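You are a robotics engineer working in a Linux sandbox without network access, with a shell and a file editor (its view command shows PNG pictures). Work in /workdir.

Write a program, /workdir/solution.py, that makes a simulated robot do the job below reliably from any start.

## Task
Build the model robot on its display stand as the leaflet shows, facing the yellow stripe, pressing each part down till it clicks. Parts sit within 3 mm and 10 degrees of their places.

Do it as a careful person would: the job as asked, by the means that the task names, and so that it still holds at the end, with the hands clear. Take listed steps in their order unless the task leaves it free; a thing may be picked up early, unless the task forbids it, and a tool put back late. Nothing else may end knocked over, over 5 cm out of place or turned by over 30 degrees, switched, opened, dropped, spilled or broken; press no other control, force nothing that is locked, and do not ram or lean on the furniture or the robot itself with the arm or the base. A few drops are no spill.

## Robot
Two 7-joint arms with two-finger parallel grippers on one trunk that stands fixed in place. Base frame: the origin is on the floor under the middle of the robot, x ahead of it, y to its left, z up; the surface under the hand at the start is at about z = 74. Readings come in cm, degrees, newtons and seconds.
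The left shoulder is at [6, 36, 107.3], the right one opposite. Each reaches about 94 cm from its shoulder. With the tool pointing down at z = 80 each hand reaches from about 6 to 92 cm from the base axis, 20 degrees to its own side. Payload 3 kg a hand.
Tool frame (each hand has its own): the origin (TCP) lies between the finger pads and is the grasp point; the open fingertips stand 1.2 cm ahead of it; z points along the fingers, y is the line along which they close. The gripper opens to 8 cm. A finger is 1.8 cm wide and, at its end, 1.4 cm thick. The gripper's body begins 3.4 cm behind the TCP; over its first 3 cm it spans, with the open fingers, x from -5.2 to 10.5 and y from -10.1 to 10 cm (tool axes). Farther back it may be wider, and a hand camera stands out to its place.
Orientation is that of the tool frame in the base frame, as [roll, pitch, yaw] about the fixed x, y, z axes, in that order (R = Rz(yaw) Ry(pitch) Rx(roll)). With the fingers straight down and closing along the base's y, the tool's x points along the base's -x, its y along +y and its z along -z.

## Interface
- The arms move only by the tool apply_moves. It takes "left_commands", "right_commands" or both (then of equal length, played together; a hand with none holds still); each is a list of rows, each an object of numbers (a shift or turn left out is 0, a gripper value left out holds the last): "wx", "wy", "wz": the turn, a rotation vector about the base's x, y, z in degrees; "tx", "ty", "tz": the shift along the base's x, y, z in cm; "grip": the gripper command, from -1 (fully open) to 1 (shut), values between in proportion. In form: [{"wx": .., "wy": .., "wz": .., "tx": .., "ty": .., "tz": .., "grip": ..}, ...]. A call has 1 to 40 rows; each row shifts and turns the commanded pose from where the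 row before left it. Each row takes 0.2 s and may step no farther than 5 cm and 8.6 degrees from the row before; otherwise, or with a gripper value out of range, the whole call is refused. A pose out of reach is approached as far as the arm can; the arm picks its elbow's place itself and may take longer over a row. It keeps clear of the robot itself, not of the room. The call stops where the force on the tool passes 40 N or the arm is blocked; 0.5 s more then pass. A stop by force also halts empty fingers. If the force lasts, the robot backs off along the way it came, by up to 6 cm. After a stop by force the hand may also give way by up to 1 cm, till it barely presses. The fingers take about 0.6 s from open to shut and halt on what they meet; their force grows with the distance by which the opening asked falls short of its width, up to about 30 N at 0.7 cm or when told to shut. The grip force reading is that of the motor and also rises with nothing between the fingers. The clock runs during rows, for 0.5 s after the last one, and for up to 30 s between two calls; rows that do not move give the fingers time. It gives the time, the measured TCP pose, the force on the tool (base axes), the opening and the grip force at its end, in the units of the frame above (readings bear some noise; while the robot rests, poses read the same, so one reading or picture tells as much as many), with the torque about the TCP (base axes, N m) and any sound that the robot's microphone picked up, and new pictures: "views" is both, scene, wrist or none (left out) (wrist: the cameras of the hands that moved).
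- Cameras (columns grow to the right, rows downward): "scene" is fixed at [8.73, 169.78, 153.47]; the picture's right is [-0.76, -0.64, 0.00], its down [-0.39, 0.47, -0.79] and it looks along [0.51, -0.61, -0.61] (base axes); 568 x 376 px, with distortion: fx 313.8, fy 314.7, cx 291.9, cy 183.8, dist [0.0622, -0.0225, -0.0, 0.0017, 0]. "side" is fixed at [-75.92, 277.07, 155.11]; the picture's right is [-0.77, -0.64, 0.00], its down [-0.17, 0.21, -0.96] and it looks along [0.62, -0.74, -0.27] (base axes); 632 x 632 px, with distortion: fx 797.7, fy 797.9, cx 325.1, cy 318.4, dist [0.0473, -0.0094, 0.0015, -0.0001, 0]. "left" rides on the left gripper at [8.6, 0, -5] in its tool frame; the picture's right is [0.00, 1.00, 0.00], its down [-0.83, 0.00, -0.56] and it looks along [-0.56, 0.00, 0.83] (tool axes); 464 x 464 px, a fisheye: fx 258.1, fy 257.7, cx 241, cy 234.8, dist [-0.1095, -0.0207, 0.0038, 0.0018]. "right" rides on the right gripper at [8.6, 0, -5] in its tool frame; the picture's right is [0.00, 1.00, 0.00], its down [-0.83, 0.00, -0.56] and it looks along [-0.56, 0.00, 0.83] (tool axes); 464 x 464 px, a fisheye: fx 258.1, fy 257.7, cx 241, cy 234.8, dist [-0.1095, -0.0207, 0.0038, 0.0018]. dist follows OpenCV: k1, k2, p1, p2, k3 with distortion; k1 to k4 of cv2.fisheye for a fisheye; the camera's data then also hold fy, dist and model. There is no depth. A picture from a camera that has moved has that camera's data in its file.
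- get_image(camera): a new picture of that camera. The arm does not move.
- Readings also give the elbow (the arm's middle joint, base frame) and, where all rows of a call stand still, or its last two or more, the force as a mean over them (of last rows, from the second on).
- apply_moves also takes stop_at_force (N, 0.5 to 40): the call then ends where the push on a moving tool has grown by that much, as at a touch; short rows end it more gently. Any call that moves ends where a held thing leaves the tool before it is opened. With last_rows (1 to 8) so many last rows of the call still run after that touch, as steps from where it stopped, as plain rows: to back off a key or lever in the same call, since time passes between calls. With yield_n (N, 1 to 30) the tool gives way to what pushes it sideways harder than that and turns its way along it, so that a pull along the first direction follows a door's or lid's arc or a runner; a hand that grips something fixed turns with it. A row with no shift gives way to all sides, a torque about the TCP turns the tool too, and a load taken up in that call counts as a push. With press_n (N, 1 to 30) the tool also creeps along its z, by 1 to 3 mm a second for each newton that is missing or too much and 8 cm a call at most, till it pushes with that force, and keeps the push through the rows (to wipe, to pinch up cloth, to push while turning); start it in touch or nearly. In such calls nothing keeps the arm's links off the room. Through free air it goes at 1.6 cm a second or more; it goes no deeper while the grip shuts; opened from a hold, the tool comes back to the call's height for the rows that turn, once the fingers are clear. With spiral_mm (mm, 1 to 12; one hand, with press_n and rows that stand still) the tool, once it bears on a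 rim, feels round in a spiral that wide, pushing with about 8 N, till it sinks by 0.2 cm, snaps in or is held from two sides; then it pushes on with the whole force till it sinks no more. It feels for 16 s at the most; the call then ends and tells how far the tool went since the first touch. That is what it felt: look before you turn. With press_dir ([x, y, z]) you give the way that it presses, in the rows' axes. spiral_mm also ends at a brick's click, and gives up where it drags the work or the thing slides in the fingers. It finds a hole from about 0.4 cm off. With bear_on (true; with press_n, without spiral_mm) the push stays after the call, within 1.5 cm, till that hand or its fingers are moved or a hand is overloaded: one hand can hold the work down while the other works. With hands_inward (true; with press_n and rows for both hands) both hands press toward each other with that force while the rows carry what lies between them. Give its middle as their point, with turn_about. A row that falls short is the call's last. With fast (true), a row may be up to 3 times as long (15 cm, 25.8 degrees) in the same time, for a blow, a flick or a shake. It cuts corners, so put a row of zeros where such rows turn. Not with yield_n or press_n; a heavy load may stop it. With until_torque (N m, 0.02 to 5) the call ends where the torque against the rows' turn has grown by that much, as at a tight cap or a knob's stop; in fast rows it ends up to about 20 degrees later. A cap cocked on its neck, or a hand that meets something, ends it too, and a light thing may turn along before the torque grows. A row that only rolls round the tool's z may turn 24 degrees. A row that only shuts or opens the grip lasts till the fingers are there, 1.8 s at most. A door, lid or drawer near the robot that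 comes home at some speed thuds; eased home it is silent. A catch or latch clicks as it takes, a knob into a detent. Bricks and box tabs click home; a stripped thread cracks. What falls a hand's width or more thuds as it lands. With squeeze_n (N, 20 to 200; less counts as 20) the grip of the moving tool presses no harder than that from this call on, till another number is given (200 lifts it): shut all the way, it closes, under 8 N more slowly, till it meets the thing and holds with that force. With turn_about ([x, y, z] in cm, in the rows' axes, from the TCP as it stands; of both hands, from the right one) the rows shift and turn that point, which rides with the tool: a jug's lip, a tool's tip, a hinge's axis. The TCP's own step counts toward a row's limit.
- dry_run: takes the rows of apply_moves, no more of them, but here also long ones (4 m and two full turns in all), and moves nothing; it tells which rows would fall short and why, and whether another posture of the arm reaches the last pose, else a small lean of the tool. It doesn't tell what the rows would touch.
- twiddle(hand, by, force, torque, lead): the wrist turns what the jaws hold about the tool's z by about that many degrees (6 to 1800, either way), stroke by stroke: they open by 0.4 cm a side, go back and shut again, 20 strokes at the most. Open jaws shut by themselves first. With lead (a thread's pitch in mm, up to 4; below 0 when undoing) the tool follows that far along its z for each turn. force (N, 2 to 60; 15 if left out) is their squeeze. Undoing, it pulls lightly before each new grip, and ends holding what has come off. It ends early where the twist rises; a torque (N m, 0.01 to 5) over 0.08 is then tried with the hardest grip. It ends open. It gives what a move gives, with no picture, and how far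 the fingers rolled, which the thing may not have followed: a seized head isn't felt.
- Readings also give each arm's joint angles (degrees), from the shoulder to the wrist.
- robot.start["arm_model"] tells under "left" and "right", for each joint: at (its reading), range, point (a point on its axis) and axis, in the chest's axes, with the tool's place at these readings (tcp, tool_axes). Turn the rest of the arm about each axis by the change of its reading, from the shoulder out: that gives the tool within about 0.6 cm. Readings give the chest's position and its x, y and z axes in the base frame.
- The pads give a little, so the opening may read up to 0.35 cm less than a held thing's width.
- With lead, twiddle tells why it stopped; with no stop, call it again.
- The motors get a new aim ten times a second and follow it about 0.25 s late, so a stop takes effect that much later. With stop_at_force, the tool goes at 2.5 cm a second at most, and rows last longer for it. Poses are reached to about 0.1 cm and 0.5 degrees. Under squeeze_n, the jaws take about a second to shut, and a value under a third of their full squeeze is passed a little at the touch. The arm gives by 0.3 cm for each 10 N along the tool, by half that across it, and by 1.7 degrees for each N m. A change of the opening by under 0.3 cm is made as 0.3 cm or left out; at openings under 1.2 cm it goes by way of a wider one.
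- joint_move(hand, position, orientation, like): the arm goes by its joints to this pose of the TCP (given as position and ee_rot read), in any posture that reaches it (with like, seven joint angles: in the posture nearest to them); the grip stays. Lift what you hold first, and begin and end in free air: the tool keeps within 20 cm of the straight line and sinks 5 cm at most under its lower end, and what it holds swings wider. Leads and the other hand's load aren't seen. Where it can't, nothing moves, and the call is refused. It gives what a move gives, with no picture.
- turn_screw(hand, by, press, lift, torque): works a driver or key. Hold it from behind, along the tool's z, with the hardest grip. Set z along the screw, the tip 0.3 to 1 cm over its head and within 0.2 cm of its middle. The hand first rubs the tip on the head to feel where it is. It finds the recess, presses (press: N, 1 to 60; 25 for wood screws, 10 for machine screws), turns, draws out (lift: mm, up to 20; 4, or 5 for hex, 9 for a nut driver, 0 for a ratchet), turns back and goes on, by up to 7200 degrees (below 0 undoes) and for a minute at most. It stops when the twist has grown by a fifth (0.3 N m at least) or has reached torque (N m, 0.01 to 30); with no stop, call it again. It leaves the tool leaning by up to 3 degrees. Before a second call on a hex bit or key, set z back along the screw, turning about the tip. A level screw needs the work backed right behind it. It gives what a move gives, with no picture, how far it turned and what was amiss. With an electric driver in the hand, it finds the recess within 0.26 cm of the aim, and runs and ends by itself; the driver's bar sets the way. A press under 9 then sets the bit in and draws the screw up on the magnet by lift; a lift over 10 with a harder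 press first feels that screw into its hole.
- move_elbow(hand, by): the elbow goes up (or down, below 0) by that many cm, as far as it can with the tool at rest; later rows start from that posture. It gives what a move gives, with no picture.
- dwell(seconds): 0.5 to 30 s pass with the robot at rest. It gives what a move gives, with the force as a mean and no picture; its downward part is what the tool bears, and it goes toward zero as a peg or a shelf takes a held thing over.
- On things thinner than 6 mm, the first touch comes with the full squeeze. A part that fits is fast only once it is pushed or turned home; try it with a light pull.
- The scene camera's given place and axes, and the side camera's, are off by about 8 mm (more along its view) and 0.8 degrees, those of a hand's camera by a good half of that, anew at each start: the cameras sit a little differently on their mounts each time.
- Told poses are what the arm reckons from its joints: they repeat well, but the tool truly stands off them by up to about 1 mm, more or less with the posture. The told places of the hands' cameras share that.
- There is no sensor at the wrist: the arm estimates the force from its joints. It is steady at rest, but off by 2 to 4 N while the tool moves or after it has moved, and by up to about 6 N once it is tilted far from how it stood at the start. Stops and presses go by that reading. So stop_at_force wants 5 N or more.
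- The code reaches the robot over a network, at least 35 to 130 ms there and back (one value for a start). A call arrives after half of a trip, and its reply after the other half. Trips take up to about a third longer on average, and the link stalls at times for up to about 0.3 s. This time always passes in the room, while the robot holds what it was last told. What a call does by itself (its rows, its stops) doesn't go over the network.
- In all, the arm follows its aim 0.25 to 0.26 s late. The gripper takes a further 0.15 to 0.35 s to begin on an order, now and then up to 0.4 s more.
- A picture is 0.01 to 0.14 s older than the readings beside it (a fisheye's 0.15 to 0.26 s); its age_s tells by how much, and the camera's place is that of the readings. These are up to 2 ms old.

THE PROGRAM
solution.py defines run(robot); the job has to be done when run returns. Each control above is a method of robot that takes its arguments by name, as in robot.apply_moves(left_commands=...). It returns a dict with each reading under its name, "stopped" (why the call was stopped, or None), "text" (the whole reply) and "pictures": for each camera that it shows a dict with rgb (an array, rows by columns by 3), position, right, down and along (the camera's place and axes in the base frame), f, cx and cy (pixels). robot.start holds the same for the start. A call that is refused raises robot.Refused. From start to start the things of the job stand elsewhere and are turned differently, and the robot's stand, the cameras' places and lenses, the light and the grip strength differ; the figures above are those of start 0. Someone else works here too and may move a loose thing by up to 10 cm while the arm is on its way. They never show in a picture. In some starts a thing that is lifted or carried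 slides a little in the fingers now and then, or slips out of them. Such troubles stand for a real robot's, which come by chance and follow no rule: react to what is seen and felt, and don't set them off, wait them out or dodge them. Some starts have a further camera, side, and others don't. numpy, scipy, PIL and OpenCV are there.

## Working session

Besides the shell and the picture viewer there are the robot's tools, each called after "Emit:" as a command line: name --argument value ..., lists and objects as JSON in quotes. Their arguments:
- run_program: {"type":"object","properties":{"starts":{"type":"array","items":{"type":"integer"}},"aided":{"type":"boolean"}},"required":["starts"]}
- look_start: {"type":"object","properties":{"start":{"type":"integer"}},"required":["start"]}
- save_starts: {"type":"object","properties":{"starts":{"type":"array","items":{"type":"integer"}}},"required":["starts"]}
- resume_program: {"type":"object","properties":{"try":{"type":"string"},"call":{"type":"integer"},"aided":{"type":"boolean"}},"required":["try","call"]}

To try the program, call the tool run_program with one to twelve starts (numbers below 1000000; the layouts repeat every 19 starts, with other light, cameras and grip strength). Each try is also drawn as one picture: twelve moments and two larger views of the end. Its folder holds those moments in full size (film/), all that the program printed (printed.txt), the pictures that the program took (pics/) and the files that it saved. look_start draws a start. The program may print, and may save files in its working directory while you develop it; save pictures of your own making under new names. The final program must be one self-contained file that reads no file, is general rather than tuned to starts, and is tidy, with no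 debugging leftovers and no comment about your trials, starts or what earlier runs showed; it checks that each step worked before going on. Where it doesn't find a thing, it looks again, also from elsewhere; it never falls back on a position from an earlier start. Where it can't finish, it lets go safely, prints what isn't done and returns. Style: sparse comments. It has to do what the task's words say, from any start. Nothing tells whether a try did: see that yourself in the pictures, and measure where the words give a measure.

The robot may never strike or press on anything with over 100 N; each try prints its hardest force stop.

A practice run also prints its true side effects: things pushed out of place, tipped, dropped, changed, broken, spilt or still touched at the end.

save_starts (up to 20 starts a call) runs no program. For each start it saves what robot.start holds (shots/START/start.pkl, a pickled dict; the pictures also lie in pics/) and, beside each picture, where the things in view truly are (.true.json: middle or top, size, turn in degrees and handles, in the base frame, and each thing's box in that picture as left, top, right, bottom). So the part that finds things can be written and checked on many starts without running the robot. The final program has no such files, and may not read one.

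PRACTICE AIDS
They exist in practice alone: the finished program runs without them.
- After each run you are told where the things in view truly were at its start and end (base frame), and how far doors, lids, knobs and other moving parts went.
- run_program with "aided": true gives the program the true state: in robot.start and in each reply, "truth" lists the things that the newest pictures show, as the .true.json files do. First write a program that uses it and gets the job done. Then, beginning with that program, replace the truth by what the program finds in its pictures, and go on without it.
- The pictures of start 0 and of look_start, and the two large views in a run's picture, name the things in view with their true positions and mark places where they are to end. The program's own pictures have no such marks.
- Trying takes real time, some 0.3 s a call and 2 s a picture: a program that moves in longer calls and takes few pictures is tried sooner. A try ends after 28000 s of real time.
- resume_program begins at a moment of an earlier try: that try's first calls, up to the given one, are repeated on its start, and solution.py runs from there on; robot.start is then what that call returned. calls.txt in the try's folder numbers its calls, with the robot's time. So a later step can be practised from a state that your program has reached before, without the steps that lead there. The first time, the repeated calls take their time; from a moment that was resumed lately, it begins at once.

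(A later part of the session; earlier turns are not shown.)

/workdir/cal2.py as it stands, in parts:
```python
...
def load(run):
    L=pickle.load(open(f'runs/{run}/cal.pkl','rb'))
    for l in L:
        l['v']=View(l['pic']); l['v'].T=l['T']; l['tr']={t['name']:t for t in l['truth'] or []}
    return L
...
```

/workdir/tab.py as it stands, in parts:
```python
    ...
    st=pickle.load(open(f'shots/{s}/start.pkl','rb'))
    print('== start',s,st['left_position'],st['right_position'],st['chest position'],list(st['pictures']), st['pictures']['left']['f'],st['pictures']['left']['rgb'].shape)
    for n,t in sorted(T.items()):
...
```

```bash
cd /workdir
mkdir -p src && cat > src/a_geo.py <<'E'
"""Builds the model robot on its display stand, part by part as the leaflet shows.

Lengths are in cm. Poses are 4 x 4 matrices. A part's frame has its origin in its socket,
x toward the model's green side, y toward its back and z up.
"""
import itertools
from collections import namedtuple

import cv2
import numpy as np
from scipy import ndimage
from scipy.spatial import ConvexHull
from scipy.spatial.transform import Rotation

X, Y, Z = np.eye(3)
HANDS = ('left', 'right')
SIDE = {'left': 1, 'right': -1}
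OTHER = {'left': 'right', 'right': 'left'}


class Trouble(Exception):
    """A step did not work out as planned."""


# ---------------------------------------------------------------- geometry

def norm(v):
    return np.linalg.norm(v, axis=-1)


def unit(v):
    return v / (norm(v)[..., None] + 1e-12)


def frame(R=np.eye(3), p=np.zeros(3)):
    R, p = np.asarray(R, float), np.asarray(p, float)
    T = np.zeros(np.broadcast_shapes(R.shape[:-2], p.shape[:-1]) + (4, 4))
    T[..., :3, :3], T[..., :3, 3], T[..., 3, 3] = R, p, 1
    return T


def shift(p):
    return frame(p=p)


def turn(axis, degrees):
    return frame(Rotation.from_rotvec(np.multiply.outer(np.radians(degrees), axis)).as_matrix())


def twist(x):
    return frame(Rotation.from_rotvec(x[3:6]).as_matrix(), x[:3])


def untwist(T):
    return np.concatenate([T[..., :3, 3], Rotation.from_matrix(T[..., :3, :3]).as_rotvec()], -1)


def inv(T):
    R = np.swapaxes(T[..., :3, :3], -1, -2)
    return frame(R, -(R @ T[..., :3, 3:])[..., 0])


def apply(T, points):
    moved = points @ np.swapaxes(T[..., :3, :3], -1, -2)
    return moved + (T[:3, 3] if T.ndim == 2 else T[..., None, :3, 3])


def angle(a, b):
    return np.degrees(np.arccos(np.clip((unit(a) * unit(b)).sum(-1), -1, 1)))


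def swing(a, b):
    """The least turn that takes direction a to direction b."""
    axis = np.cross(a, b)
    if norm(axis) < 1e-6:
        axis = np.cross(a, X if abs(a[0]) < .9 else Y)
    return turn(unit(axis), angle(a, b))


def heading(T):
    return np.degrees(np.arctan2(T[1, 0], T[0, 0]))


def apart(A, B, point=np.zeros(3)):
    """Distance at a point of the body, and angle, between two of its poses."""
    return norm(apply(A, point) - apply(B, point)), np.degrees(norm(untwist(inv(A) @ B)[3:]))


def lattice(*axes):
    return np.stack(np.meshgrid(*axes, indexing='ij'), -1).reshape(-1, len(axes))


def solve(residual, size, scale, stiffness, rounds=3, pull=None):
    """Robust Gauss-Newton from zero; stiffness weighs the unknowns, or else pull(x)."""
    pull = pull or (lambda x: x)
    x, steps = np.zeros(size), 1e-5 * np.eye(size)
    for _ in range(rounds):
        r, d = residual(x), pull(x)
        J = np.stack([residual(x + e) - r for e in steps], 1) * 1e5
        K = np.stack([pull(x + e) - d for e in steps], 1) * 1e5
        weight = 1 / (1 + (r / scale) ** 2)
        x = x - np.linalg.solve((J.T * weight) @ J + (K.T * stiffness) @ K + 1e-6 * np.eye(size),
                                J.T @ (weight * r) + K.T @ (stiffness * d))
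    return x
E
cat > src/d_arm.py <<'E'
from a_geo import *


# ---------------------------------------------------------------- arms

class Chain:
    """Kinematics of one arm, for many poses at once."""

    def __init__(self, model, chest):
        self.axes = unit(np.array(model['axis'], float))
        self.points = np.array(model['point']) + chest
        self.at = np.radians(model['at'])
        self.low, self.high = np.radians(model['range']).T
        self.tool = frame(np.array(model['tool_axes']).T, np.array(model['tcp']) + chest)
        self.cross = [np.cross(np.eye(3), a) for a in self.axes]

    def forward(self, q):
        R, p = np.tile(np.eye(3), (len(q), 1, 1)), np.zeros((len(q), 3))
        axes, points = [], []
        for j, K in enumerate(self.cross):
            axes.append(R @ self.axes[j])
            points.append(R @ self.points[j] + p)
            a = (q[:, j] - self.at[j])[:, None, None]
            R = R @ (np.eye(3) + np.sin(a) * K + (1 - np.cos(a)) * K @ K)
            p = points[-1] - R @ self.points[j]
        return frame(R, p) @ self.tool, np.stack(axes, 1), np.stack(points, 1)

    def inverse(self, goals):
        """Elbow-up joint angles (degrees), and the degrees left to the nearest limit."""
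        q = np.tile(np.radians([0., 25, 0, 105, 0, 50, 0]), (len(goals), 1))
        out = goals[:, :3, 3] - 20 * goals[:, :3, 2] - self.points[0]
        q[:, 0] = np.arctan2(out[:, 1], out[:, 0]) * self.axes[0, 2]
        for step in range(24):
            T, axes, points = self.forward(q)
            if step < 4:
                x = goals[:, :3, 0]
                q[:, 6] += np.arctan2((np.cross(T[:, :3, 0], x) * axes[:, 6]).sum(1), (T[:, :3, 0] * x).sum(1))
                T, axes, points = self.forward(q)
            spin = Rotation.from_matrix(goals[:, :3, :3] @ T[:, :3, :3].transpose(0, 2, 1)).as_rotvec()
            error = np.hstack([goals[:, :3, 3] - T[:, :3, 3], 25 * spin])
            J = np.concatenate([np.cross(axes, T[:, None, :3, 3] - points), 25 * axes], 2)
            drift = np.zeros_like(q)
            if step < 18:
                drift[:, 2] = -.4 * q[:, 2]
                drift[:, 5] = np.maximum(.25 - q[:, 5], 0)
            wanted = error - (drift[:, None] @ J)[:, 0]
            damped = J.transpose(0, 2, 1) @ J + (20 if step < 8 else 1) * np.eye(6)
            dq = drift + (J @ np.linalg.solve(damped, wanted[..., None]))[..., 0]
            q += dq / np.maximum(1, np.abs(dq).max(1, keepdims=True) / .5)
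            q[:, :6] = np.clip(q[:, :6], self.low[:6], self.high[:6])
        middle = (self.low[6] + self.high[6]) / 2
        q[:, 6] = (q[:, 6] - middle + np.pi) % (2 * np.pi) - np.pi + middle
        room = np.degrees(np.minimum(q - self.low, self.high - q))
        room[:, 3] = np.minimum(room[:, 3], np.degrees(q[:, 3]) - 32)
        return np.degrees(q), np.where(norm(error) < .3, room.min(1), -1.)
E
cat > t_ik.py <<'E'
import sys,pickle,time; sys.path.insert(0,'src')
from d_arm import *
np.set_printoptions(precision=1,suppress=True,linewidth=170)
s=pickle.load(open('shots/9/start.pkl','rb'))
C={h:Chain(s['arm_model'][h],np.array(s['chest position'])) for h in HANDS}
def P(p,e): return frame(Rotation.from_euler('xyz',e,degrees=True).as_matrix(),p)
for h,p,e,q in [('left',[67.09,-2.2,82.72],[179.7,0,90.1],[7.4,53.6,32.4,82.2,-32.6,53.5,-41.1]),('right',[63,-9.14,88.2],[-180,19.9,-119.9],[1.4,26.4,23.1,121.3,7.5,18.8,-45.9]),('left',[57.93,4.48,94.52],[-179.7,-45,-90.9],[13.5,16.5,11.4,122.3,65.7,41.4,62.3])]:
    T=C[h].forward(np.radians([q]))[0][0]; print(apart(T,P(p,e)),C[h].inverse(P(p,e)[None]))
D=frame(np.diag([-1.,1,-1]))
for z in (76,82,90):
  G=shift(np.c_[np.arange(70,92,2.),np.full(11,36),np.full(11,z)]+[6,0,0])@D
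  q,m=C['left'].inverse(G); print(z,q[:,3],m)
for tilt in (0,15,30,45,60,75,90):
  G=shift([65,0,85])@turn(Z,np.arange(0,360,30))@turn(Y,-tilt)@turn(Z,-np.arange(0,360,30)-60)@D
  t=time.time(); q,m=C['left'].inverse(G); print(tilt,m,q[:,4],q[:,5])
G=np.repeat(G,100,0); t=time.time(); C['left'].inverse(G); print(len(G),time.time()-t)
t=time.time(); C['left'].inverse(G[:20]); print(time.time()-t)
E
python3 t_ik.py
```

```text
(np.float64(0.11197992982045366), np.float64(0.07441321891388172)) (array([[ 32. ,  47.5,  -0. ,  83.8,  -0.2,  48.4, -57.7]]), array([51.5]))
(np.float64(0.1300754174197057), np.float64(0.1361203468479606)) (array([[ 24. ,  24.3,   1.4, 120.1,  29.9,  21.7, -61.5]]), array([53.9]))
(np.float64(0.016612717774943636), np.float64(0.760264306339396)) (array([[ 23.5,  16.4,   0.7, 121.8,  67.9,  44.2,  60.8]]), array([52.2]))
76 [87.6 81.  73.5 64.7 53.3 26.8 33.1  6.  37.  40.2 45.2] [47.3 43.9 40.1 32.7 21.3 -5.2 -1.  -1.  -1.  -1.  -1. ]
82 [89.9 83.4 76.3 67.9 57.5 41.2 47.6 24.  34.6 41.  43. ] [54.1 50.7 44.3 35.9 25.5  9.2 -1.  -1.  -1.  -1.  -1. ]
90 [90.1 83.7 76.5 68.3 58.  42.  38.1 12.2 34.6 41.8 42. ] [58.1 51.7 44.5 36.3 26.  10.  -1.  -1.  -1.  -1.  -1. ]
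0 [58.7 58.7 58.7 58.7 58.7 58.7 58.7 58.7 58.7 58.7 58.7 58.7] [-0. -0. -0. -0. -0. -0. -0. -0. -0. -0. -0. -0.] [46.7 46.7 46.7 46.7 46.7 46.7 46.7 46.7 46.7 46.7 46.7 46.7]
15 [60.6 60.8 57.8 51.2 44.4 41.9 44.9 52.  58.1 61.  59.8 55.8] [-15.9 -21.3 -19.3 -14.   -7.1   0.4   7.8  14.5  19.6  21.1  14.9  -0.8] [27.6 38.1 50.1 61.1 68.9 71.6 68.3 60.2 49.  37.  26.8 22.8]
30 [48.5 61.2 55.3 38.1 17.3  0.2 19.3 39.9 56.  61.5 46.7 32.2] [-50.4 -46.5 -35.2 -23.7 -12.1   0.6  13.2  24.8  36.2  47.4  50.4  -1.1] [ 15.5  37.4  58.2  77.8  94.9 105.4  93.5  76.   56.3  35.4  13.7  -0.8]
45 [50.1 60.2 51.1 19.3 -1.  -1.  -1.  23.4 52.2 60.7 24.5  9.3] [-93.6 -67.9 -47.5 -32.2  -9.7   0.6  11.8  33.4  49.   70.   53.4   2.6] [ 17.1  44.   68.8  96.3 113.4 117.6 111.9  93.4  66.4  41.7  -8.5 -23.7]
60 [14.7 57.7 45.3 -1.  -1.  -1.  -1.  -1.  46.9 58.5 10.6 -1. ] [ 22.2 -82.6 -57.4 -28.9 -13.1   0.8  15.3  36.2  59.2  85.3 -25.6   2. ] [-18.3  55.   80.5 111.7 120.6 124.1 122.6 109.9  77.9  52.7 -22.4 -33. ]
75 [10.3 53.5 38.  -1.  -1.  -1.  -1.  -1.  40.  54.5  7.  -1. ] [ 40.8 -92.4 -66.5 -34.3 -16.    1.1  19.7  27.4  68.1  94.8 -35.8   2.3] [-21.5  68.2  92.5 127.5 133.8 148.9 144.6 107.4  89.8  65.8 -26.  -33. ]
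90 [-1.  47.4 29.3 -1.  -1.  -1.  -1.  -1.  31.8 48.3 25.1 -1. ] [ 70.3 -99.3 -75.8 -39.5 -18.9   1.9  20.9  33.9  76.9  99.9 138.9 -18.6] [-13.6  82.1 104.  129.1 151.4 161.5 149.6 125.3 101.3  78.4  70.2 -33. ]
1200 0.11180400848388672
0.006865978240966797
```

```bash
cd /workdir && cat >> src/d_arm.py <<'E'


# ---------------------------------------------------------------- collisions

Boxes = namedtuple('Boxes', 'pose half')


def boxes(bounds, T=np.eye(4)):
    """Boxes from rows of x0, x1, y0, y1, z0, z1 in the frame or frames T."""
    bounds = np.asarray(bounds, float)
    low, high = bounds[..., 0::2], bounds[..., 1::2]
    pose = T[..., None, :, :] @ shift((low + high) / 2)
    return Boxes(pose, np.broadcast_to((high - low) / 2, pose.shape[:-2] + (3,)))


def joined(*sets):
    return Boxes(np.concatenate([s.pose for s in sets], -3), np.concatenate([s.half for s in sets], -2))


def gaps(A, B, cap=3.):
    """For each row of the boxes A, the least gap to the boxes B (one set, or one for each row)."""
    def hull(S):
        reach = (np.abs(S.pose[..., :3, :3]) @ S.half[..., None])[..., 0]
        return S.pose[..., :3, 3].astype(np.float32), reach.astype(np.float32)

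    (a, ra), (b, rb) = hull(A), hull(B)
    near = True
    for k in range(3):
        near = near & (np.abs(a[:, :, None, k] - b[..., None, :, k]) < ra[:, :, None, k] + rb[..., None, :, k] + cap)
    least = np.full(len(a), cap)
    pairs = np.argwhere(near)
    for first in range(0, len(pairs), 20000):
        n, i, j = pairs[first:first + 20000].T
        j = (n, j) if b.ndim == 3 else j
        T = inv(A.pose[n, i]) @ B.pose[j]
        own, other = np.broadcast_to(np.eye(3), (len(n), 3, 3)), T[:, :3, :3].transpose(0, 2, 1)
        edges = unit(np.cross(own[:, :, None], other[:, None]).reshape(-1, 9, 3) + 1e-7)
        axes = np.concatenate([own, other, edges], 1)
        gap = (np.abs(axes @ T[:, :3, 3:]) - np.abs(axes) @ A.half[n, i][..., None]
               - np.abs(axes @ T[:, :3, :3]) @ B.half[j][..., None])
        np.minimum.at(least, n, gap.max((1, 2)))
    return least


FINGER = np.array([(-.9, .9, 0, 1.45, -.6, 1.2), (-1, 1, 0, 2, -1.4, -.6), (-1.05, 1.05, 0, 2.55, -3.4, -1.4)])
PALM = np.array([(-3.2, 3.2, -6, 6, -11.5, -3.4), (-2.6, 2.6, -10.2, 10.2, -10.5, -3.4),
                 (-5.3, -3, -1.7, 1.7, -8.4, -4.8), (7.4, 11.1, -1.7, 1.7, -8.6, -4.6),
                 (3, 8.5, -1.2, 1.2, -10, -6.5), (-4.5, 4.5, -4.5, 4.5, -26, -11.5), (-3.5, 3.5, -9, 9, -15.5, -11.5)])


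def gripper(T, width, slack=0.):
    """The boxes of a gripper whose fingers sweep from width to width + slack."""
    half = np.broadcast_to(width, T.shape[:-2])[..., None, None] / 2
    one = FINGER + half * [0, 0, 1, 1, 0, 0] + np.array([0, 0, 0, slack / 2, 0, 0])
    two = one[..., [0, 1, 3, 2, 4, 5]] * [1, 1, -1, -1, 1, 1]
    return joined(boxes(np.concatenate([one, two], -2), T), boxes(PALM, T))


def links(chain, q):
    """The boxes of wrist and forearm."""
    _, axes, points = chain.forward(np.radians(q))
    parts = []
    for along, bounds in ((unit(points[:, 6] - points[:, 5]), (-5.5, 13.5, -5.5, 5.5, -5.5, 5.5)),
                          (-axes[:, 4] * np.sign(((points[:, 5] - points[:, 3]) * axes[:, 4]).sum(1))[:, None],
                           (-5.5, 40, -6, 6, -12.5, 12.5))):
        R = np.stack([along, np.cross(axes[:, 5], along), axes[:, 5]], 2)
        parts.append(boxes([bounds], frame(R, points[:, 5])))
    return joined(*parts)


# ---------------------------------------------------------------- motion

DOWN = frame(np.diag([-1., 1, -1]))
STILL = [{}, {}]


def between(A, B, extra=0., step=3.5):
    """Poses from A to B; the tool swings its z the short way and rolls about it, by extra degrees more."""
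    tilt = swing(A[:3, 2], B[:3, 2])
    roll = heading(inv(tilt @ A) @ B) + extra
    tilt = untwist(tilt)[3:]
    count = int(max(norm(B[:3, 3] - A[:3, 3]) / step, (np.degrees(norm(tilt)) + abs(roll)) / 8)) + 1
    s = np.arange(1, count + 1) / count
    poses = frame(Rotation.from_rotvec(s[:, None] * tilt).as_matrix()) @ A @ turn(Z, s * roll)
    poses[:, :3, 3] = A[:3, 3] + s[:, None] * (B[:3, 3] - A[:3, 3])
    return poses


def rows(start, poses):
    before = np.concatenate([start[None], poses[:-1]])
    spin = Rotation.from_matrix(poses[:, :3, :3] @ before[:, :3, :3].transpose(0, 2, 1)).as_rotvec(degrees=True)
    steps = np.hstack([poses[:, :3, 3] - before[:, :3, 3], spin])
    return [dict(zip(('tx', 'ty', 'tz', 'wx', 'wy', 'wz'), map(float, step))) for step in steps]


def placed(T, position):
    return frame(T[..., :3, :3], position)


def camera_pose(picture):
    u, _, v = np.linalg.svd(np.array([picture[k] for k in ('right', 'down', 'along')], float).T)
    return frame(u @ v, picture['position'])
E
cat > t_col.py <<'E'
import sys,pickle,time; sys.path.insert(0,'src')
from d_arm import *
A=gripper(shift(np.c_[np.zeros(5),np.zeros(5),np.arange(5.)])@DOWN,2.)
print(A.pose.shape,A.half.shape,gaps(A,boxes([(-50,50,-50,50,-5,0)])))
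T=frame(Rotation.random(1000).as_matrix(),np.random.randn(1000,3)*5)
B=boxes([(-1,1,-1,1,-1,1)],frame(Rotation.random(100).as_matrix(),np.random.randn(100,3)*[6,25,1]))
B=Boxes(B.pose[:,0],B.half[:,0])
t=time.time(); g=gaps(gripper(T,np.full(1000,2.),1.),B,1.5); print(time.time()-t,(g>0).mean())
t=time.time(); g=gaps(gripper(T,2.),gripper(T[::-1],2.),1.5); print(time.time()-t,(g>0).mean())
print(rows(DOWN,between(DOWN,shift([5,0,0])@turn(Z,20)@DOWN)))
E
python3 t_col.py
cat > solution.py <<'E'
import numpy as np
def run(robot):
    for rows in ([dict(tx=5)]*3,[dict(tx=30),dict(tx=30),dict(tx=-50)],[dict(wz=80),dict(wz=80),dict(wz=80)],[dict(wy=-40),dict(wy=-40),dict(wy=-40)],[dict(ty=-30),dict(ty=-30)]):
        r=robot.dry_run(left_commands=rows); print({k:v for k,v in r.items() if k!='pictures'}); print()
    r=robot.joint_move(hand='left',position=[50,40,100],orientation=[180,0,180],like=[-5,0,0,130,0,50,0]); print(r['text'])
    r=robot.apply_moves(left_commands=[dict(tx=5)]*10); print(r['stopped'],r['text'])
    r=robot.apply_moves(left_commands=[dict(tx=-5)]*2); print(r['stopped'],r['text'])
E
```

```text
(5, 13, 4, 4) (5, 13, 3) [-1.2 -0.2  0.8  1.8  2.8]
0.10438346862792969 0.118
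0.03366851806640625 0.378
[{'tx': 1.6666666666666665, 'ty': 0.0, 'tz': 0.0, 'wx': -2.2222593212826863e-06, 'wy': -3.815471903172252e-05, 'wz': 6.666666666678697}, {'tx': 1.6666666666666665, 'ty': 0.0, 'tz': 0.0, 'wx': -6.666777963847069e-06, 'wy': -3.815471903172254e-05, 'wz': 6.666666666675733}, {'tx': 1.666666666666667, 'ty': 0.0, 'tz': 0.0, 'wx': -1.1111296606408489e-05, 'wy': -3.815471903172255e-05, 'wz': 6.6666666666698084}]
```

Emit:
run_program --starts '[9]' --aided true

```text
start 9: the program ran to its end; ended at 7 s after 8 calls; force stops 0; side effects: none; picture: runs/009_start9/film.png
truly, at the start (base frame, cm): red trimmed leg middle [53.1, 15.3, 76.4], turned 1.0 degrees; green trimmed leg middle [53.7, -12.2, 76.3], turned -134.0 degrees; robot waist middle [54.2, 25.5, 76.0], turned 179.0 degrees; robot chest middle [63.5, 26.0, 77.3], turned 96.0 degrees; robot backpack middle [54.9, 38.9, 75.8], turned -12.0 degrees; red trimmed arm middle [48.8, 6.2, 76.1], turned 177.0 degrees; red shoulder guard middle [51.9, 30.7, 75.6], turned 41.0 degrees; green trimmed arm middle [62.1, -44.6, 75.9], turned -122.0 degrees; green shoulder guard middle [70.1, -15.2, 75.6], turned -82.0 degrees; robot head middle [52.7, -39.0, 76.4], turned 4.0 degrees; yellow beacon middle [57.1, -23.8, 75.5], turned -49.0 degrees; robot shield middle [70.7, -26.3, 75.9], turned 137.0 degrees; robot mallet middle [63.0, -22.5, 75.6], turned -34.0 degrees; robot leaflet middle [87.9, -23.0, 87.3], turned -90.0 degrees; blue craft board middle [63.5, 0.0, 76.2], turned -90.0 degrees; display stand middle [67.0, 0.0, 75.8], turned -90.0 degrees
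truly, at the end (base frame, cm): red trimmed leg middle [53.1, 15.3, 76.4], turned 1.0 degrees; green trimmed leg middle [53.7, -12.2, 76.3], turned -134.0 degrees; robot waist middle [54.2, 25.5, 76.0], turned 179.0 degrees; robot chest middle [63.5, 26.0, 77.3], turned 96.0 degrees; robot backpack middle [54.9, 38.9, 75.8], turned -12.0 degrees; red trimmed arm middle [48.8, 6.2, 76.1], turned 177.0 degrees; red shoulder guard middle [51.9, 30.7, 75.6], turned 41.0 degrees; green trimmed arm middle [62.1, -44.6, 75.9], turned -122.0 degrees; green shoulder guard middle [70.1, -15.2, 75.6], turned -82.0 degrees; robot head middle [52.7, -39.0, 76.4], turned 4.0 degrees; yellow beacon middle [57.1, -23.8, 75.5], turned -49.0 degrees; robot shield middle [70.7, -26.3, 75.9], turned 137.0 degrees; robot mallet middle [63.0, -22.5, 75.6], turned -34.0 degrees; wind-up radio crank middle [70.8, 57.0, 83.9], turned to -0.0 degrees (shut 0.0, open 360.0); ten yen coin middle [81.0, 38.7, 74.5], turned 110.0 degrees; fifty yen coin middle [80.5, 34.8, 74.5], turned -31.0 degrees
truly, parts that move: wind-up radio crank turns from 0 (shut) to 360 (open) degrees: -0 at the start, -0 to -0 on the way, -0 at the end; wind-up radio mode switch slides from 0 (shut) to 16 (open) mm: 0 at the start, 0 to 0 on the way, 0 at the end
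oot_top_z': [74.0, 78.5]}, {'name': 'display stand', 'centre': [67.0, 0.0, 75.8], 'size': [14.0, 12.0, 2.1], 'yaw': -90.0, 'tilt': 0, 'foot_top_z': [74.8, 76.9]}]}

t: 2.3
left_position: [50.06, 39.96, 99.98]
left_ee_rot: [179.9, 0.0, 179.8]
left_force: [1.9, -1.2, -0.2]
left_wrist_torque: [0.26, 0.21, 0.02]
left_gripper_width: 8.02
left_finger_force: 0.1
left_joint angles: [-10.9, -12.6, 5.8, 144.0, 1.6, 48.5, -6.5]
left_elbow: [7.3, 35.41, 139.89]
right_position: [56.98, -24.93, 103.26]
right_ee_rot: [-180.0, 0.0, -180.0]
right_force: [-0.2, -0.9, 0.3]
right_wrist_torque: [0.1, 0.03, -0.11]
right_gripper_width: 8.02
right_finger_force: 0.0
right_joint angles: [6.1, -1.9, 6.1, 126.8, 0.3, 55.1, 12.0]
right_elbow: [12.99, -34.4, 139.2]
chest position: [-0.02, -0.01, 107.29]
chest axes: [[1.0, 0.0, 0.0], [0.0, 1.0, 0.0], [0.0, 0.0, 1.0]]
None t: 5.8
left_position: [85.32, 40.01, 100.05]
left_ee_rot: [-180.0, 0.0, 179.9]
left_force: [2.9, -1.0, 0.7]
left_wrist_torque: [0.19, 0.32, -0.17]
left_gripper_width: 8.02
left_finger_force: 0.0
left_joint angles: [-4.3, 62.6, 4.6, 30.6, -4.1, 87.0, -2.1]
left_elbow: [37.82, 37.7, 114.59]
left hand out of reach, approached as far as the arm can: row 8 (row 8: the arm is stretched; short by 4.7 cm and 0.0 degrees)
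right_position: [56.99, -24.93, 103.25]
right_ee_rot: [-180.0, 0.0, -180.0]
right_force: [0.2, -1.4, 0.2]
right_wrist_torque: [0.24, 0.06, -0.18]
right_gripper_width: 8.02
right_finger_force: 0.1
right_joint angles: [6.1, -1.9, 6.1, 126.8, 0.3, 55.1, 12.0]
right_elbow: [12.99, -34.4, 139.2]
left joints allow a turn about the tool's z of: [210.0, -120.0]
chest position: [-0.01, -0.01, 107.29]
chest axes: [[1.0, 0.0, -0.0001], [0.0, 1.0, 0.0], [0.0001, 0.0, 1.0]]
None t: 7.5
left_position: [75.26, 40.06, 99.86]
left_ee_rot: [179.9, 0.1, 179.9]
left_force: [2.5, -0.6, 0.6]
left_wrist_torque: [0.21, 0.18, 0.1]
left_gripper_width: 8.02
left_finger_force: 0.1
left_joint angles: [-7.7, 29.2, 5.4, 88.2, -3.1, 62.6, -1.7]
left_elbow: [28.5, 38.3, 130.9]
right_position: [57.06, -24.89, 103.19]
right_ee_rot: [-180.0, -0.1, -180.0]
right_force: [-0.1, -2.4, 0.4]
right_wrist_torque: [0.37, -0.04, -0.11]
right_gripper_width: 8.02
right_finger_force: 0.2
right_joint angles: [6.1, -1.9, 6.1, 126.8, 0.3, 55.2, 12.0]
right_elbow: [12.99, -34.4, 139.2]
left joints allow a turn about the tool's z of: [220.0, -130.0]
chest position: [0.02, 0.01, 107.29]
chest axes: [[1.0, 0.0, -0.0004], [0.0, 1.0, -0.0002], [0.0004, 0.0002, 1.0]]
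```

```bash
cd /workdir && grep "^{" runs/009_start9/printed.txt | sed -e "s/'truth'.*//" | cut -c1-900
```

```text
{'stopped': None, 'text': 'every row is in reach', 'every row is in reach': '', 
{'stopped': None, 'text': 'left hand would fall short: row 1, 2, 3 (row 1: the arm is stretched; short by 1.7 cm and 0.0 degrees; another posture of the arm reaches the last pose)', 'left hand would fall short': 'row 1, 2, 3 (row 1: the arm is stretched; short by 1.7 cm and 0.0 degrees; another posture of the arm reaches the last pose)', 
{'stopped': None, 'text': 'left hand would fall short: row 3 (row 3: joint 2, 7 at its end (1 is at the shoulder); short by 0.1 cm and 78.0 degrees; another posture of the arm reaches the last pose)', 'left hand would fall short': 'row 3 (row 3: joint 2, 7 at its end (1 is at the shoulder); short by 0.1 cm and 78.0 degrees; another posture of the arm reaches the last pose)', 
{'stopped': None, 'text': 'left hand would fall short: row 3 (row 3: joint 2, 5 at its end (1 is at the shoulder); short by 0.1 cm and 39.0 degrees; another posture of the arm reaches the last pose)', 'left hand would fall short': 'row 3 (row 3: joint 2, 5 at its end (1 is at the shoulder); short by 0.1 cm and 39.0 degrees; another posture of the arm reaches the last pose)', 
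{'stopped': None, 'text': 'left hand would fall short: row 2 (row 2: the arm would meet the other arm; short by 18.8 cm and 0.0 degrees; no clear posture reaches the last pose from here)', 'left hand would fall short': 'row 2 (row 2: the arm would meet the other arm; short by 18.8 cm and 0.0 degrees; no clear posture reaches the last pose from here)', 
```

```bash
cd /workdir && python3 - <<'E'
s=open('src/d_arm.py').read()
i=s.index('def between(A, B'); j=s.index('def rows(start')
s=s[:i]+'''def route(A, B, vias=(), extra=0., step=2.5):
    """Poses from A to B through vias (x, y, z, share of the turn done); the tool rolls by extra degrees more."""
    tilt = swing(A[:3, 2], B[:3, 2])
    roll = heading(inv(tilt @ A) @ B) + extra
    tilt = untwist(tilt)[3:]
    knots, samples = np.array([(*A[:3, 3], 0), *vias, (*B[:3, 3], 1)]), []
    for a, b in zip(knots, knots[1:]):
        if norm(b - a) > 1e-6 or not vias:
            count = max(norm(b[:3] - a[:3]) / step, (b[3] - a[3]) * (np.degrees(norm(tilt)) + abs(roll)) / 8)
            samples += [*np.linspace(a, b, int(count) + 2)[1:], b]
    samples = np.array(samples or knots)
    share = samples[:, 3]
    poses = frame(Rotation.from_rotvec(share[:, None] * tilt).as_matrix()) @ A @ turn(Z, share * roll)
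    return placed(poses, samples[:, :3])


def detours(a, b, side):
    """Sets of vias from a to b, the shortest first."""
    found = {}
    for height, aside, share in itertools.product((0, 83, 88, 93, 99, 104), ((0, 0), (-12, 0), (0, 14), (-12, 14)),
                                                  (.5, 0, 1)):
        up, over = np.maximum(a, (-999, -999, height)), np.maximum(b, (-999, -999, height))
        middle = (up + over) / 2 + (aside[0], aside[1] * side, 0)
        vias = ((*up, 0), (*middle, share), (*over, 1))
        found[vias] = norm(np.diff([a, up, middle, over, b], axis=0)).sum() + 8 * abs(share - .5)
    return [()] + sorted(found, key=found.get)


'''+s[j:]
s=s[:s.index('def camera_pose')].rstrip()+'\n'
s=s.replace('from a_geo import *','from c_vision import *')
s+='''

Load = namedtuple('Load', 'name pose')


class Rig:
    """The two hands with their cameras. offset takes a hand's told poses to true ones."""

    def __init__(self, robot):
        self.robot, self.state, self.heard = robot, robot.start, ''
        chest = np.array(self.state['chest position'])
        self.chain = {hand: Chain(self.state['arm_model'][hand], chest) for hand in HANDS}
        self.mount = {hand: inv(self.told(hand)) @ camera_pose(self.state['pictures'][hand]) for hand in HANDS}
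        self.fix = {hand: np.eye(4) for hand in HANDS}
        self.offset = {hand: np.eye(4) for hand in HANDS}
        self.load = dict.fromkeys(HANDS)

    def told(self, hand):
        R = Rotation.from_euler('xyz', self.state[hand + '_ee_rot'], degrees=True).as_matrix()
        return frame(R, self.state[hand + '_position'])

    def tool(self, hand):
        return self.offset[hand] @ self.told(hand)

    def width(self, hand):
        return self.state[hand + '_gripper_width']

    def joints(self, hand):
        return np.array(self.state[hand + '_joint angles'])

    def send(self, hand, steps, **options):
        for first in range(0, len(steps), 40):
            self.state = self.robot.apply_moves(**{hand + '_commands': steps[first:first + 40]}, **options)
            self.heard += ' '.join(line for line in self.state['text'].splitlines() if line.startswith('heard'))
            if self.state['stopped']:
                break

    def grip(self, hand, width):
        self.send(hand, [{'grip': float(1 - min(width, 8) / 4)}])
        return self.width(hand)

    def line(self, hand, goal, step=2., **options):
        """Moves straight to the goal; tells whether the tool got there."""
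        start = self.tool(hand)
        self.send(hand, rows(start, route(start, goal, step=step)) + STILL, **options)
        distance, degrees = apart(self.tool(hand), goal)
        return distance < .4 and degrees < 2

    def settle(self, hand, goal, point=np.zeros(3), within=.04):
        """Takes out what is left of a move, as judged at a point of the tool."""
        for _ in range(5):
            distance, degrees = apart(self.tool(hand), goal, point)
            if distance < within and degrees < .6:
                break
            start = self.tool(hand)
            self.send(hand, rows(start, (start @ twist(.7 * untwist(inv(start) @ goal)))[None]) + STILL)

    def body(self, hand, poses, q):
        parts = [gripper(poses, self.width(hand)), links(self.chain[hand], q)]
        if self.load[hand]:
            parts.append(boxes(SHAPES[self.load[hand].name].bounds, poses @ self.load[hand].pose))
        return joined(*parts)

    def standing(self, hand):
        return Boxes(*(a[0] for a in self.body(hand, self.tool(hand)[None], self.joints(hand)[None])))

    def rolls(self, hand, start, goal):
        """The extra rolls with which the last joint stays within its range."""
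        chain, found = self.chain[hand], []
        for extra in (0, -360, 360):
            poses = np.concatenate([start[None], route(start, goal, extra=extra, step=8)])
            last = np.unwrap(np.r_[self.joints(hand)[6], chain.inverse(poses)[0][:, 6]], period=360)[-1]
            if chain.low[6] < np.radians(last) < chain.high[6]:
                found.append(extra)
        return found

    def find_way(self, hand, goal, obstacles):
        start, chain = self.tool(hand), self.chain[hand]
        obstacles, refusals = joined(obstacles, self.standing(OTHER[hand])), 0
        for extra, vias in itertools.product(self.rolls(hand, start, goal),
                                             detours(start[:3, 3], goal[:3, 3], SIDE[hand])):
            poses = np.concatenate([start[None], route(start, goal, vias, extra)])
            q, room = chain.inverse(poses)
            if room[2:].min(initial=room[-1]) < 0:
                continue
            gap = gaps(self.body(hand, poses, q), obstacles, 2.)
            gone = np.r_[0, np.cumsum(norm(np.diff(poses[:, :3, 3], axis=0)))]
            if (gap < np.minimum(np.minimum(gap[0] + gone / 5, gap[-1] + (gone[-1] - gone) / 5), 1.8) - .1).any():
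                continue
            sparse = poses[np.unique(np.linspace(1, len(poses) - 1, 40).astype(int))]
            try:
                if 'short' not in self.robot.dry_run(**{hand + '_commands': rows(start, sparse)})['text']:
                    return poses
            except self.robot.Refused:
                continue
            refusals += 1
            if refusals == 5:
                break
        return None

    def travel(self, hand, goal, obstacles):
        poses = self.find_way(hand, goal, obstacles)
        if poses is None:
            raise NoWay(f'the {hand} hand finds no free way')
        self.send(hand, rows(poses[0], poses[1:]) + STILL)
        distance, degrees = apart(self.tool(hand), goal)
        if self.state['stopped'] or distance > 1 or degrees > 4:
            raise Trouble(f'the {hand} hand did not arrive')

    def stances(self, hand, target, distance, slants, obstacles):
        """Free tool poses from which the hand's camera has the target well in view, with their costs."""
        yaw, pitch, around, slant = lattice(np.arange(-180, 180, 20), (-15, 0, 15, 30), np.arange(0, 360, 30),
                                            slants).T
        sight = (turn(Z, around) @ turn(Y, -slant))[:, :3, :3] @ -Z
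        poses = turn(Z, yaw) @ turn(Y, -pitch) @ DOWN
        poses[:, :3, 3] = target - distance * sight - poses[:, :3, :3] @ self.mount[hand][:3, 3]
        aside = angle((poses @ self.mount[hand])[:, :3, :3] @ (0, -.2, 1), sight)
        keep = aside < 24
        poses, sight, cost = poses[keep], sight[keep], (aside[keep] / 20) ** 2 + np.abs(pitch[keep]) / 30
        q, room = self.chain[hand].inverse(poses)
        free = gaps(self.body(hand, poses, q), joined(obstacles, self.standing(OTHER[hand]))) > 2
        across = unit(np.cross(sight, Z))
        rays = boxes([(-.5, .5, -.5, .5, -distance, -min(distance - 1, 9))],
                     frame(np.stack([across, np.cross(sight, across), sight], 2), target))
        cost += 4 * (gaps(rays, obstacles, .1) < 0) + np.maximum(30 - room, 0) / 15
        cost += np.abs(q - self.joints(hand)).sum(1) / 150
        keep = free & (room > 10)
        return poses[keep], sight[keep], cost[keep]

    def take(self, hand, poses, cost, obstacles):
        """Goes to the cheapest of the poses that it finds a way to."""
        for i in np.argsort(cost)[:6]:
            try:
                return self.travel(hand, poses[i], obstacles)
            except NoWay:
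                pass
        raise NoWay(f'the {hand} hand finds no place to look from')
'''
open('src/d_arm.py','w').write(s)
s=open('src/a_geo.py').read()
s=s.replace('''    """A step did not work out as planned."""
''','''    """A step did not work out as planned."""


class NoWay(Trouble):
    """A move was not begun because no free way for it was found."""
''')
open('src/a_geo.py','w').write(s)
E
cat > src/b_shapes.py <<'E'
from a_geo import *


# ---------------------------------------------------------------- shapes

DARK, GREY, WHITE, ORANGE, RED, GREEN, YELLOW, TEAL, WOOD, BLUE = range(10)
Solid = namedtuple('Solid', 'colour corners rounded')


def block(colour, x0, x1, y0, y1, z0, z1, radius=0.):
    low, high = np.array([x0, y0, z0], float), np.array([x1, y1, z1], float)
    bevel = np.minimum(.586 * radius, .45 * (high - low))
    signs = lattice(*[(-1, 1)] * 3)
    corners = np.vstack([(low + high) / 2 + signs * ((high - low) / 2 - bevel * (1 - e)) for e in np.eye(3)])
    return Solid(colour, np.unique(corners.round(6), axis=0), radius > 0)


def rod(colour, u, v, *rings, axis=2):
    """A round solid through rings of (place along the axis, radius)."""
    a = np.arange(16) * np.pi / 8
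    corners = np.vstack([np.c_[u + r * np.cos(a), v + r * np.sin(a), np.full(16, w)] for w, r in rings])
    return Solid(colour, np.roll(corners, (axis + 1) % 3, 1), True)


def slab(colour, outline, w0, w1, axis=2):
    corners = np.array([(u, v, w) for u, v in outline for w in (w0, w1)], float)
    return Solid(colour, np.roll(corners, (axis + 1) % 3, 1), False)


def peg(x, y, z):
    return block(GREY, x - .35, x + .35, y - .35, y + .35, z, z + .7)


def red_twin(solids):
    return [Solid(RED if s.colour == GREEN else s.colour, s.corners * (-1, 1, 1), s.rounded) for s in solids]


class Shape:
    """A body made of convex solids, with points along its edges."""

    def __init__(self, solids, step=.2):
        self.solids, planes, edges = solids, [], []
        for index, solid in enumerate(solids):
            hull = ConvexHull(solid.corners)
            faces = hull.equations
            planes.append(faces[np.unique(faces.round(4) + 0., axis=0, return_index=True)[1]])
            for face, neighbours in enumerate(hull.neighbors):
                for k, other in enumerate(neighbours):
                    if other > face and faces[face, :3] @ faces[other, :3] < .999:
                        a, b = solid.corners[np.delete(hull.simplices[face], k)]
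                        count = max(1, round(norm(b - a) / step))
                        rest = (*unit(b - a), *faces[face, :3], *faces[other, :3], norm(b - a) / count, index)
                        edges += [(*(a + (b - a) * (i + .5) / count), *rest) for i in range(count)]
        self.points, self.along, self.face_a, self.face_b, rest = np.split(np.array(edges), (3, 6, 9, 12), 1)
        self.length, self.owner = rest[:, 0], rest[:, 1].astype(int)
        self.planes = planes
        self.colours = np.array([s.colour for s in solids])
        self.rounded = np.array([s.rounded for s in solids])
        self.bounds = np.array([np.c_[s.corners.min(0), s.corners.max(0)].ravel() for s in solids])
        self.corners = np.vstack([s.corners for s in solids])
        self.middle = (self.corners.min(0) + self.corners.max(0)) / 2
        self.radius = norm(self.corners - self.middle).max()

    def cast(self, origin, rays):
        """Where the rays first hit, in ray lengths (inf for a miss), which solid, and its normal there."""
        origin = np.broadcast_to(origin, rays.shape)
        depth, which, normal = np.full(len(rays), np.inf), np.zeros(len(rays), int), np.zeros((len(rays), 3))
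        rays = np.where(np.abs(rays) < 1e-9, 1e-9, rays)
        for index, (planes, bounds) in enumerate(zip(self.planes, self.bounds)):
            a, b = (bounds[0::2] - origin) / rays, (bounds[1::2] - origin) / rays
            i = np.flatnonzero(np.minimum(a, b).max(1) < np.minimum(np.maximum(a, b).min(1), depth))
            if len(i):
                slope = rays[i] @ planes[:, :3].T + 1e-12
                t = -(origin[i] @ planes[:, :3].T + planes[:, 3]) / slope
                entry, leave = np.where(slope < 0, t, -np.inf), np.where(slope < 0, np.inf, t).min(1)
                near = entry.max(1)
                hit = (near <= leave) & (near > 0) & (near < depth[i])
                depth[i[hit]], which[i[hit]], normal[i[hit]] = near[hit], index, planes[entry[hit].argmax(1), :3]
        return depth, which, normal

    def outline(self, eye):
        """Edge points seen from the eye: their indices, outward directions, and the colours in and out (-1: none)."""
        rays = self.points - eye
        a, b = (rays * self.face_a).sum(1) < 0, (rays * self.face_b).sum(1) < 0
        i = np.flatnonzero(a != b)
        rays = rays[i]
        out = unit(np.cross(self.along[i], rays))
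        out *= np.sign((out * (self.face_a[i] + self.face_b[i])).sum(1) + 1e-9)[:, None]
        depth, which, _ = self.cast(eye, np.vstack([rays - .015 * out, rays + .01 * out, rays + .08 * out]))
        depth, which = depth.reshape(3, -1), which.reshape(3, -1)
        seen = np.isfinite(depth[0]) & (which[0] == self.owner[i]) & (depth[1] > 1 - .06 / norm(rays))
        beyond = np.where(np.isfinite(depth[2]), self.colours[which[2]], -1)
        return i[seen], out[seen], self.colours[which[0]][seen], beyond[seen]


LEG = [block(DARK, -1.5, 1.5, -3.1, 1.7, 0, 1.2, .1), block(ORANGE, -1.3, 1.3, -1.4, 1.4, 1.2, 4.6, .3),
       block(WHITE, -1, 1, -1, 1, 4.6, 6.8, .25), peg(0, 0, 6.8), block(ORANGE, -1.1, 1.1, -3, -1.8, 1.2, 1.5, .1),
       block(GREEN, -.9, .9, -1.95, -1.4, 3.5, 5.2, .2), block(GREEN, 1.3, 1.7, -.8, .8, 2, 4, .15)]
ARM = [block(GREY, -.8, 3.2, -.9, .9, 0, 1.2, .1), peg(2.1, 0, 1.2), block(WHITE, 1.4, 2.9, -.8, .8, -2.8, 0, .15),
       block(ORANGE, 1.1, 3.2, -3.5, 1.1, -4.7, -2.8, .2), block(GREEN, 1.05, 3.25, -4.1, -3.5, -4.75, -2.75, .05),
       block(DARK, 1.3, 3, -5.7, -4.1, -4.5, -3, .1), peg(2.1, -4.9, -3)]
GUARD = [block(GREEN, -1.4, 1.4, -1.5, 1.5, 0, 1.55, .3), block(WHITE, -.9, .9, -1.1, 1.1, 1.55, 1.6)]
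SOLIDS = {
    'stand': [slab(DARK, [(x * a, y * b) for x, y in ((7, 3.5), (4.5, 6)) for a in (-1, 1) for b in (-1, 1)], -1.4, 0),
              block(GREEN, 4, 5.2, -.8, .8, 0, .03), block(RED, -5.2, -4, -.8, .8, 0, .03),
              block(YELLOW, -4, 4, -5.5, -4.3, 0, .03), peg(2.1, 0, 0), peg(-2.1, 0, 0)],
    'green leg': LEG, 'red leg': red_twin(LEG),
    'waist': [block(GREY, -3.2, 3.2, -1.5, 1.5, 0, 1.7, .12), peg(0, 0, 1.7),
              block(ORANGE, -.8, .8, -1.9, -1.5, .1, 1.6, .1), block(WHITE, 1.3, 2.9, -1.65, -1.5, .3, 1.4, .05),
              block(WHITE, -2.9, -1.3, -1.65, -1.5, .3, 1.4, .05)],
    'chest': [block(DARK, -1.8, 1.8, -1.3, 1.3, 0, 1, .1), block(ORANGE, -2.4, 2.4, -1.7, 1.7, 1, 4.4, .35),
              peg(0, 0, 4.4), block(GREEN, 2.4, 4.3, -.9, .9, 1.4, 2.4, .08), peg(3.5, 0, 2.4),
              block(RED, -4.3, -2.4, -.9, .9, 1.4, 2.4, .08), peg(-3.5, 0, 2.4),
              block(GREY, -.9, .9, 1.7, 3.5, 1, 1.8, .08), peg(0, 2.8, 1.8), block(TEAL, -1.2, 1.2, -1.8, -1.7, 2.2, 3.6)],
    'backpack': [block(GREY, -1.9, 1.9, -.95, .95, 0, 3.2, .15), block(YELLOW, -.8, .8, .95, 1, .6, 2.5),
                 rod(DARK, 1.1, 0, (3.2, .55), (4.6, .55)), rod(DARK, -1.1, 0, (3.2, .55), (4.6, .55))],
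    'green arm': ARM, 'red arm': red_twin(ARM),
    'head': [block(WHITE, -1.4, 1.4, -1.35, 1.35, 0, 2.6, .25), rod(GREY, 0, 0, (2.6, .28), (3.2, .28)),
             rod(ORANGE, 0, 1.3, (1.4, .6), (1.5, .6), axis=0), rod(ORANGE, 0, 1.3, (-1.5, .6), (-1.4, .6), axis=0),
             block(TEAL, -1.1, 1.1, -1.45, -1.35, 1.2, 2)],
    'beacon': [rod(DARK, 0, 0, (0, .8), (.7, .8)), rod(YELLOW, 0, 0, (.7, .8), (1.3, .8), (1.7, .6), (2, .25))],
    'green guard': GUARD, 'red guard': red_twin(GUARD),
    'shield': [block(GREY, -.7, .7, -1.2, .7, 0, 1.4, .08),
               slab(WHITE, [(3, -2), (3, 2), (-1.5, 2), (-3, 1), (-3, -1), (-1.5, -2)], -1.6, -1.2, axis=1)],
    'mallet': [block(DARK, -.7, .7, -.7, .7, 0, 1.4, .08), rod(GREY, 0, 0, (1.4, .35), (4, .35)),
               block(YELLOW, -.8, .8, -1.5, 1.5, 4, 5.6, .12)],
}
SHAPES = {name: Shape(solids) for name, solids in SOLIDS.items()}

# The leaflet's order, with each part's socket in the stand's frame.
SEATS = {'green leg': (2.1, 0, 0), 'red leg': (-2.1, 0, 0), 'waist': (0, 0, 6.8), 'chest': (0, 0, 8.5),
         'backpack': (0, 2.8, 10.3), 'green arm': (3.5, 0, 10.9), 'red arm': (-3.5, 0, 10.9), 'head': (0, 0, 12.9),
         'beacon': (0, 0, 15.5), 'green guard': (5.6, 0, 12.1), 'red guard': (-5.6, 0, 12.1),
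         'shield': (5.6, -4.9, 7.9), 'mallet': (-5.6, -4.9, 7.9)}
E
cat > src/c_vision.py <<'E'
from b_shapes import *


def camera_pose(picture):
    u, _, v = np.linalg.svd(np.array([picture[k] for k in ('right', 'down', 'along')], float).T)
    return frame(u @ v, picture['position'])
E
cat > build.py <<'E'
import re,sys,glob
files=sys.argv[1:] or sorted(glob.glob('src/[a-z]_*.py'))
out='\n\n'.join(re.sub(r'^from [a-z]_\w+ import \*\n+','',open(f).read(),flags=re.M) for f in files)
open('solution.py','w').write(out); print(len(out.splitlines()),'lines')
E
cat > dev_survey.py <<'E'
import pickle,time
def run(robot):
    rig=Rig(robot); log=[]; truth={t['name']:t for t in robot.start['truth']}
    def snap(h,tag):
        r=robot.get_image(camera=h)
        for t in r['truth']: truth[t['name']]=t
        log.append(dict(tag=tag,hand=h,pic=r['pictures'][h],truth=r['truth'],told=rig.told(h),width=rig.width(h),q=rig.joints(h)))
        print(tag,h,np.round(rig.told(h)[:3,3],1),rig.joints(h),np.round(rig.chain[h].inverse(rig.told(h)[None])[0][0]),rig.state['t'],round(time.process_time(),1))
    for h in HANDS: log.append(dict(tag='start',hand=h,pic=robot.start['pictures'][h],truth=robot.start['truth'],told=rig.told(h),width=8,q=rig.joints(h)))
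    for h in HANDS:
        if 'display stand' not in truth: snap(h,'extra')
    if 'display stand' not in truth:
        rig.line('right',shift([60,-15,103])@DOWN); snap('right','extra')
    S=np.array(truth['display stand']['centre']); M=S-[3.5,0,1]
    room=joined(boxes([(-15,60,-90,90,-10,0),(-14,14,-44,44,0,5),(-15,15,50,90,0,12),(14,40,-90,90,0,8)],shift(M)),
        boxes([(0,2,-22,22,0,34)],shift(M+[13.8,-23,-.8])@turn(Y,36)))
    park={h:shift([50,SIDE[h]*45,102])@DOWN for h in HANDS}
    rig.travel('right',park['right'],room)
    for h in HANDS:
        used=[]
        for k in range(4):
            poses,sight,cost=rig.stances(h,S,19,(15,30,45),room)
            for U in used:
                cost+=np.maximum(70-np.degrees(norm(untwist(inv(U)@poses)[:,3:])),0)/12+np.maximum(25-angle(U[:3,2],poses[:,:3,2]),0)/20
            rig.take(h,poses,cost,room); used.append(rig.tool(h)); snap(h,'stand')
        for y in (8,22,36):
            P=shift(M+[-7,SIDE[h]*y,27])@turn(Z,np.repeat([0,-SIDE[h]*25],3))@turn(Y,np.tile([0,-12,-24],2))@DOWN@shift(-rig.mount[h][:3,3])
            room_=rig.chain[h].inverse(P)[1]
            rig.take(h,P,np.arange(6)%3+np.arange(6)//3*.5+10*(room_<12),room); snap(h,'survey')
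        names=[n for n,t in truth.items() if any(k in n for k in('trimmed','guard','robot ','beacon')) and 'leaflet' not in n and (t['centre'][1]-M[1])*SIDE[h]>0]
        for n in sorted(names,key=lambda n:abs(truth[n]['centre'][1]-M[1])):
            seen=[]
            for k in range(2):
                poses,sight,cost=rig.stances(h,np.array(truth[n]['centre']),17,(25,40),room)
                for s in seen: cost+=np.maximum(55-angle(s,sight),0)/8
                try: rig.take(h,poses,cost,room)
                except Trouble as e: print('TROUBLE',n,e); continue
                seen.append(np.array(truth[n]['centre'])-(rig.tool(h)@rig.mount[h])[:3,3]); snap(h,n)
        rig.travel(h,park[h],room)
    pickle.dump(log,open('log.pkl','wb'))
E
python3 build.py src/a_geo.py src/b_shapes.py src/c_vision.py src/d_arm.py dev_survey.py && time python3 -c "import solution"
```

```text
592 lines
real	0m0.480s
user	0m0.565s
sys	0m0.046s
```

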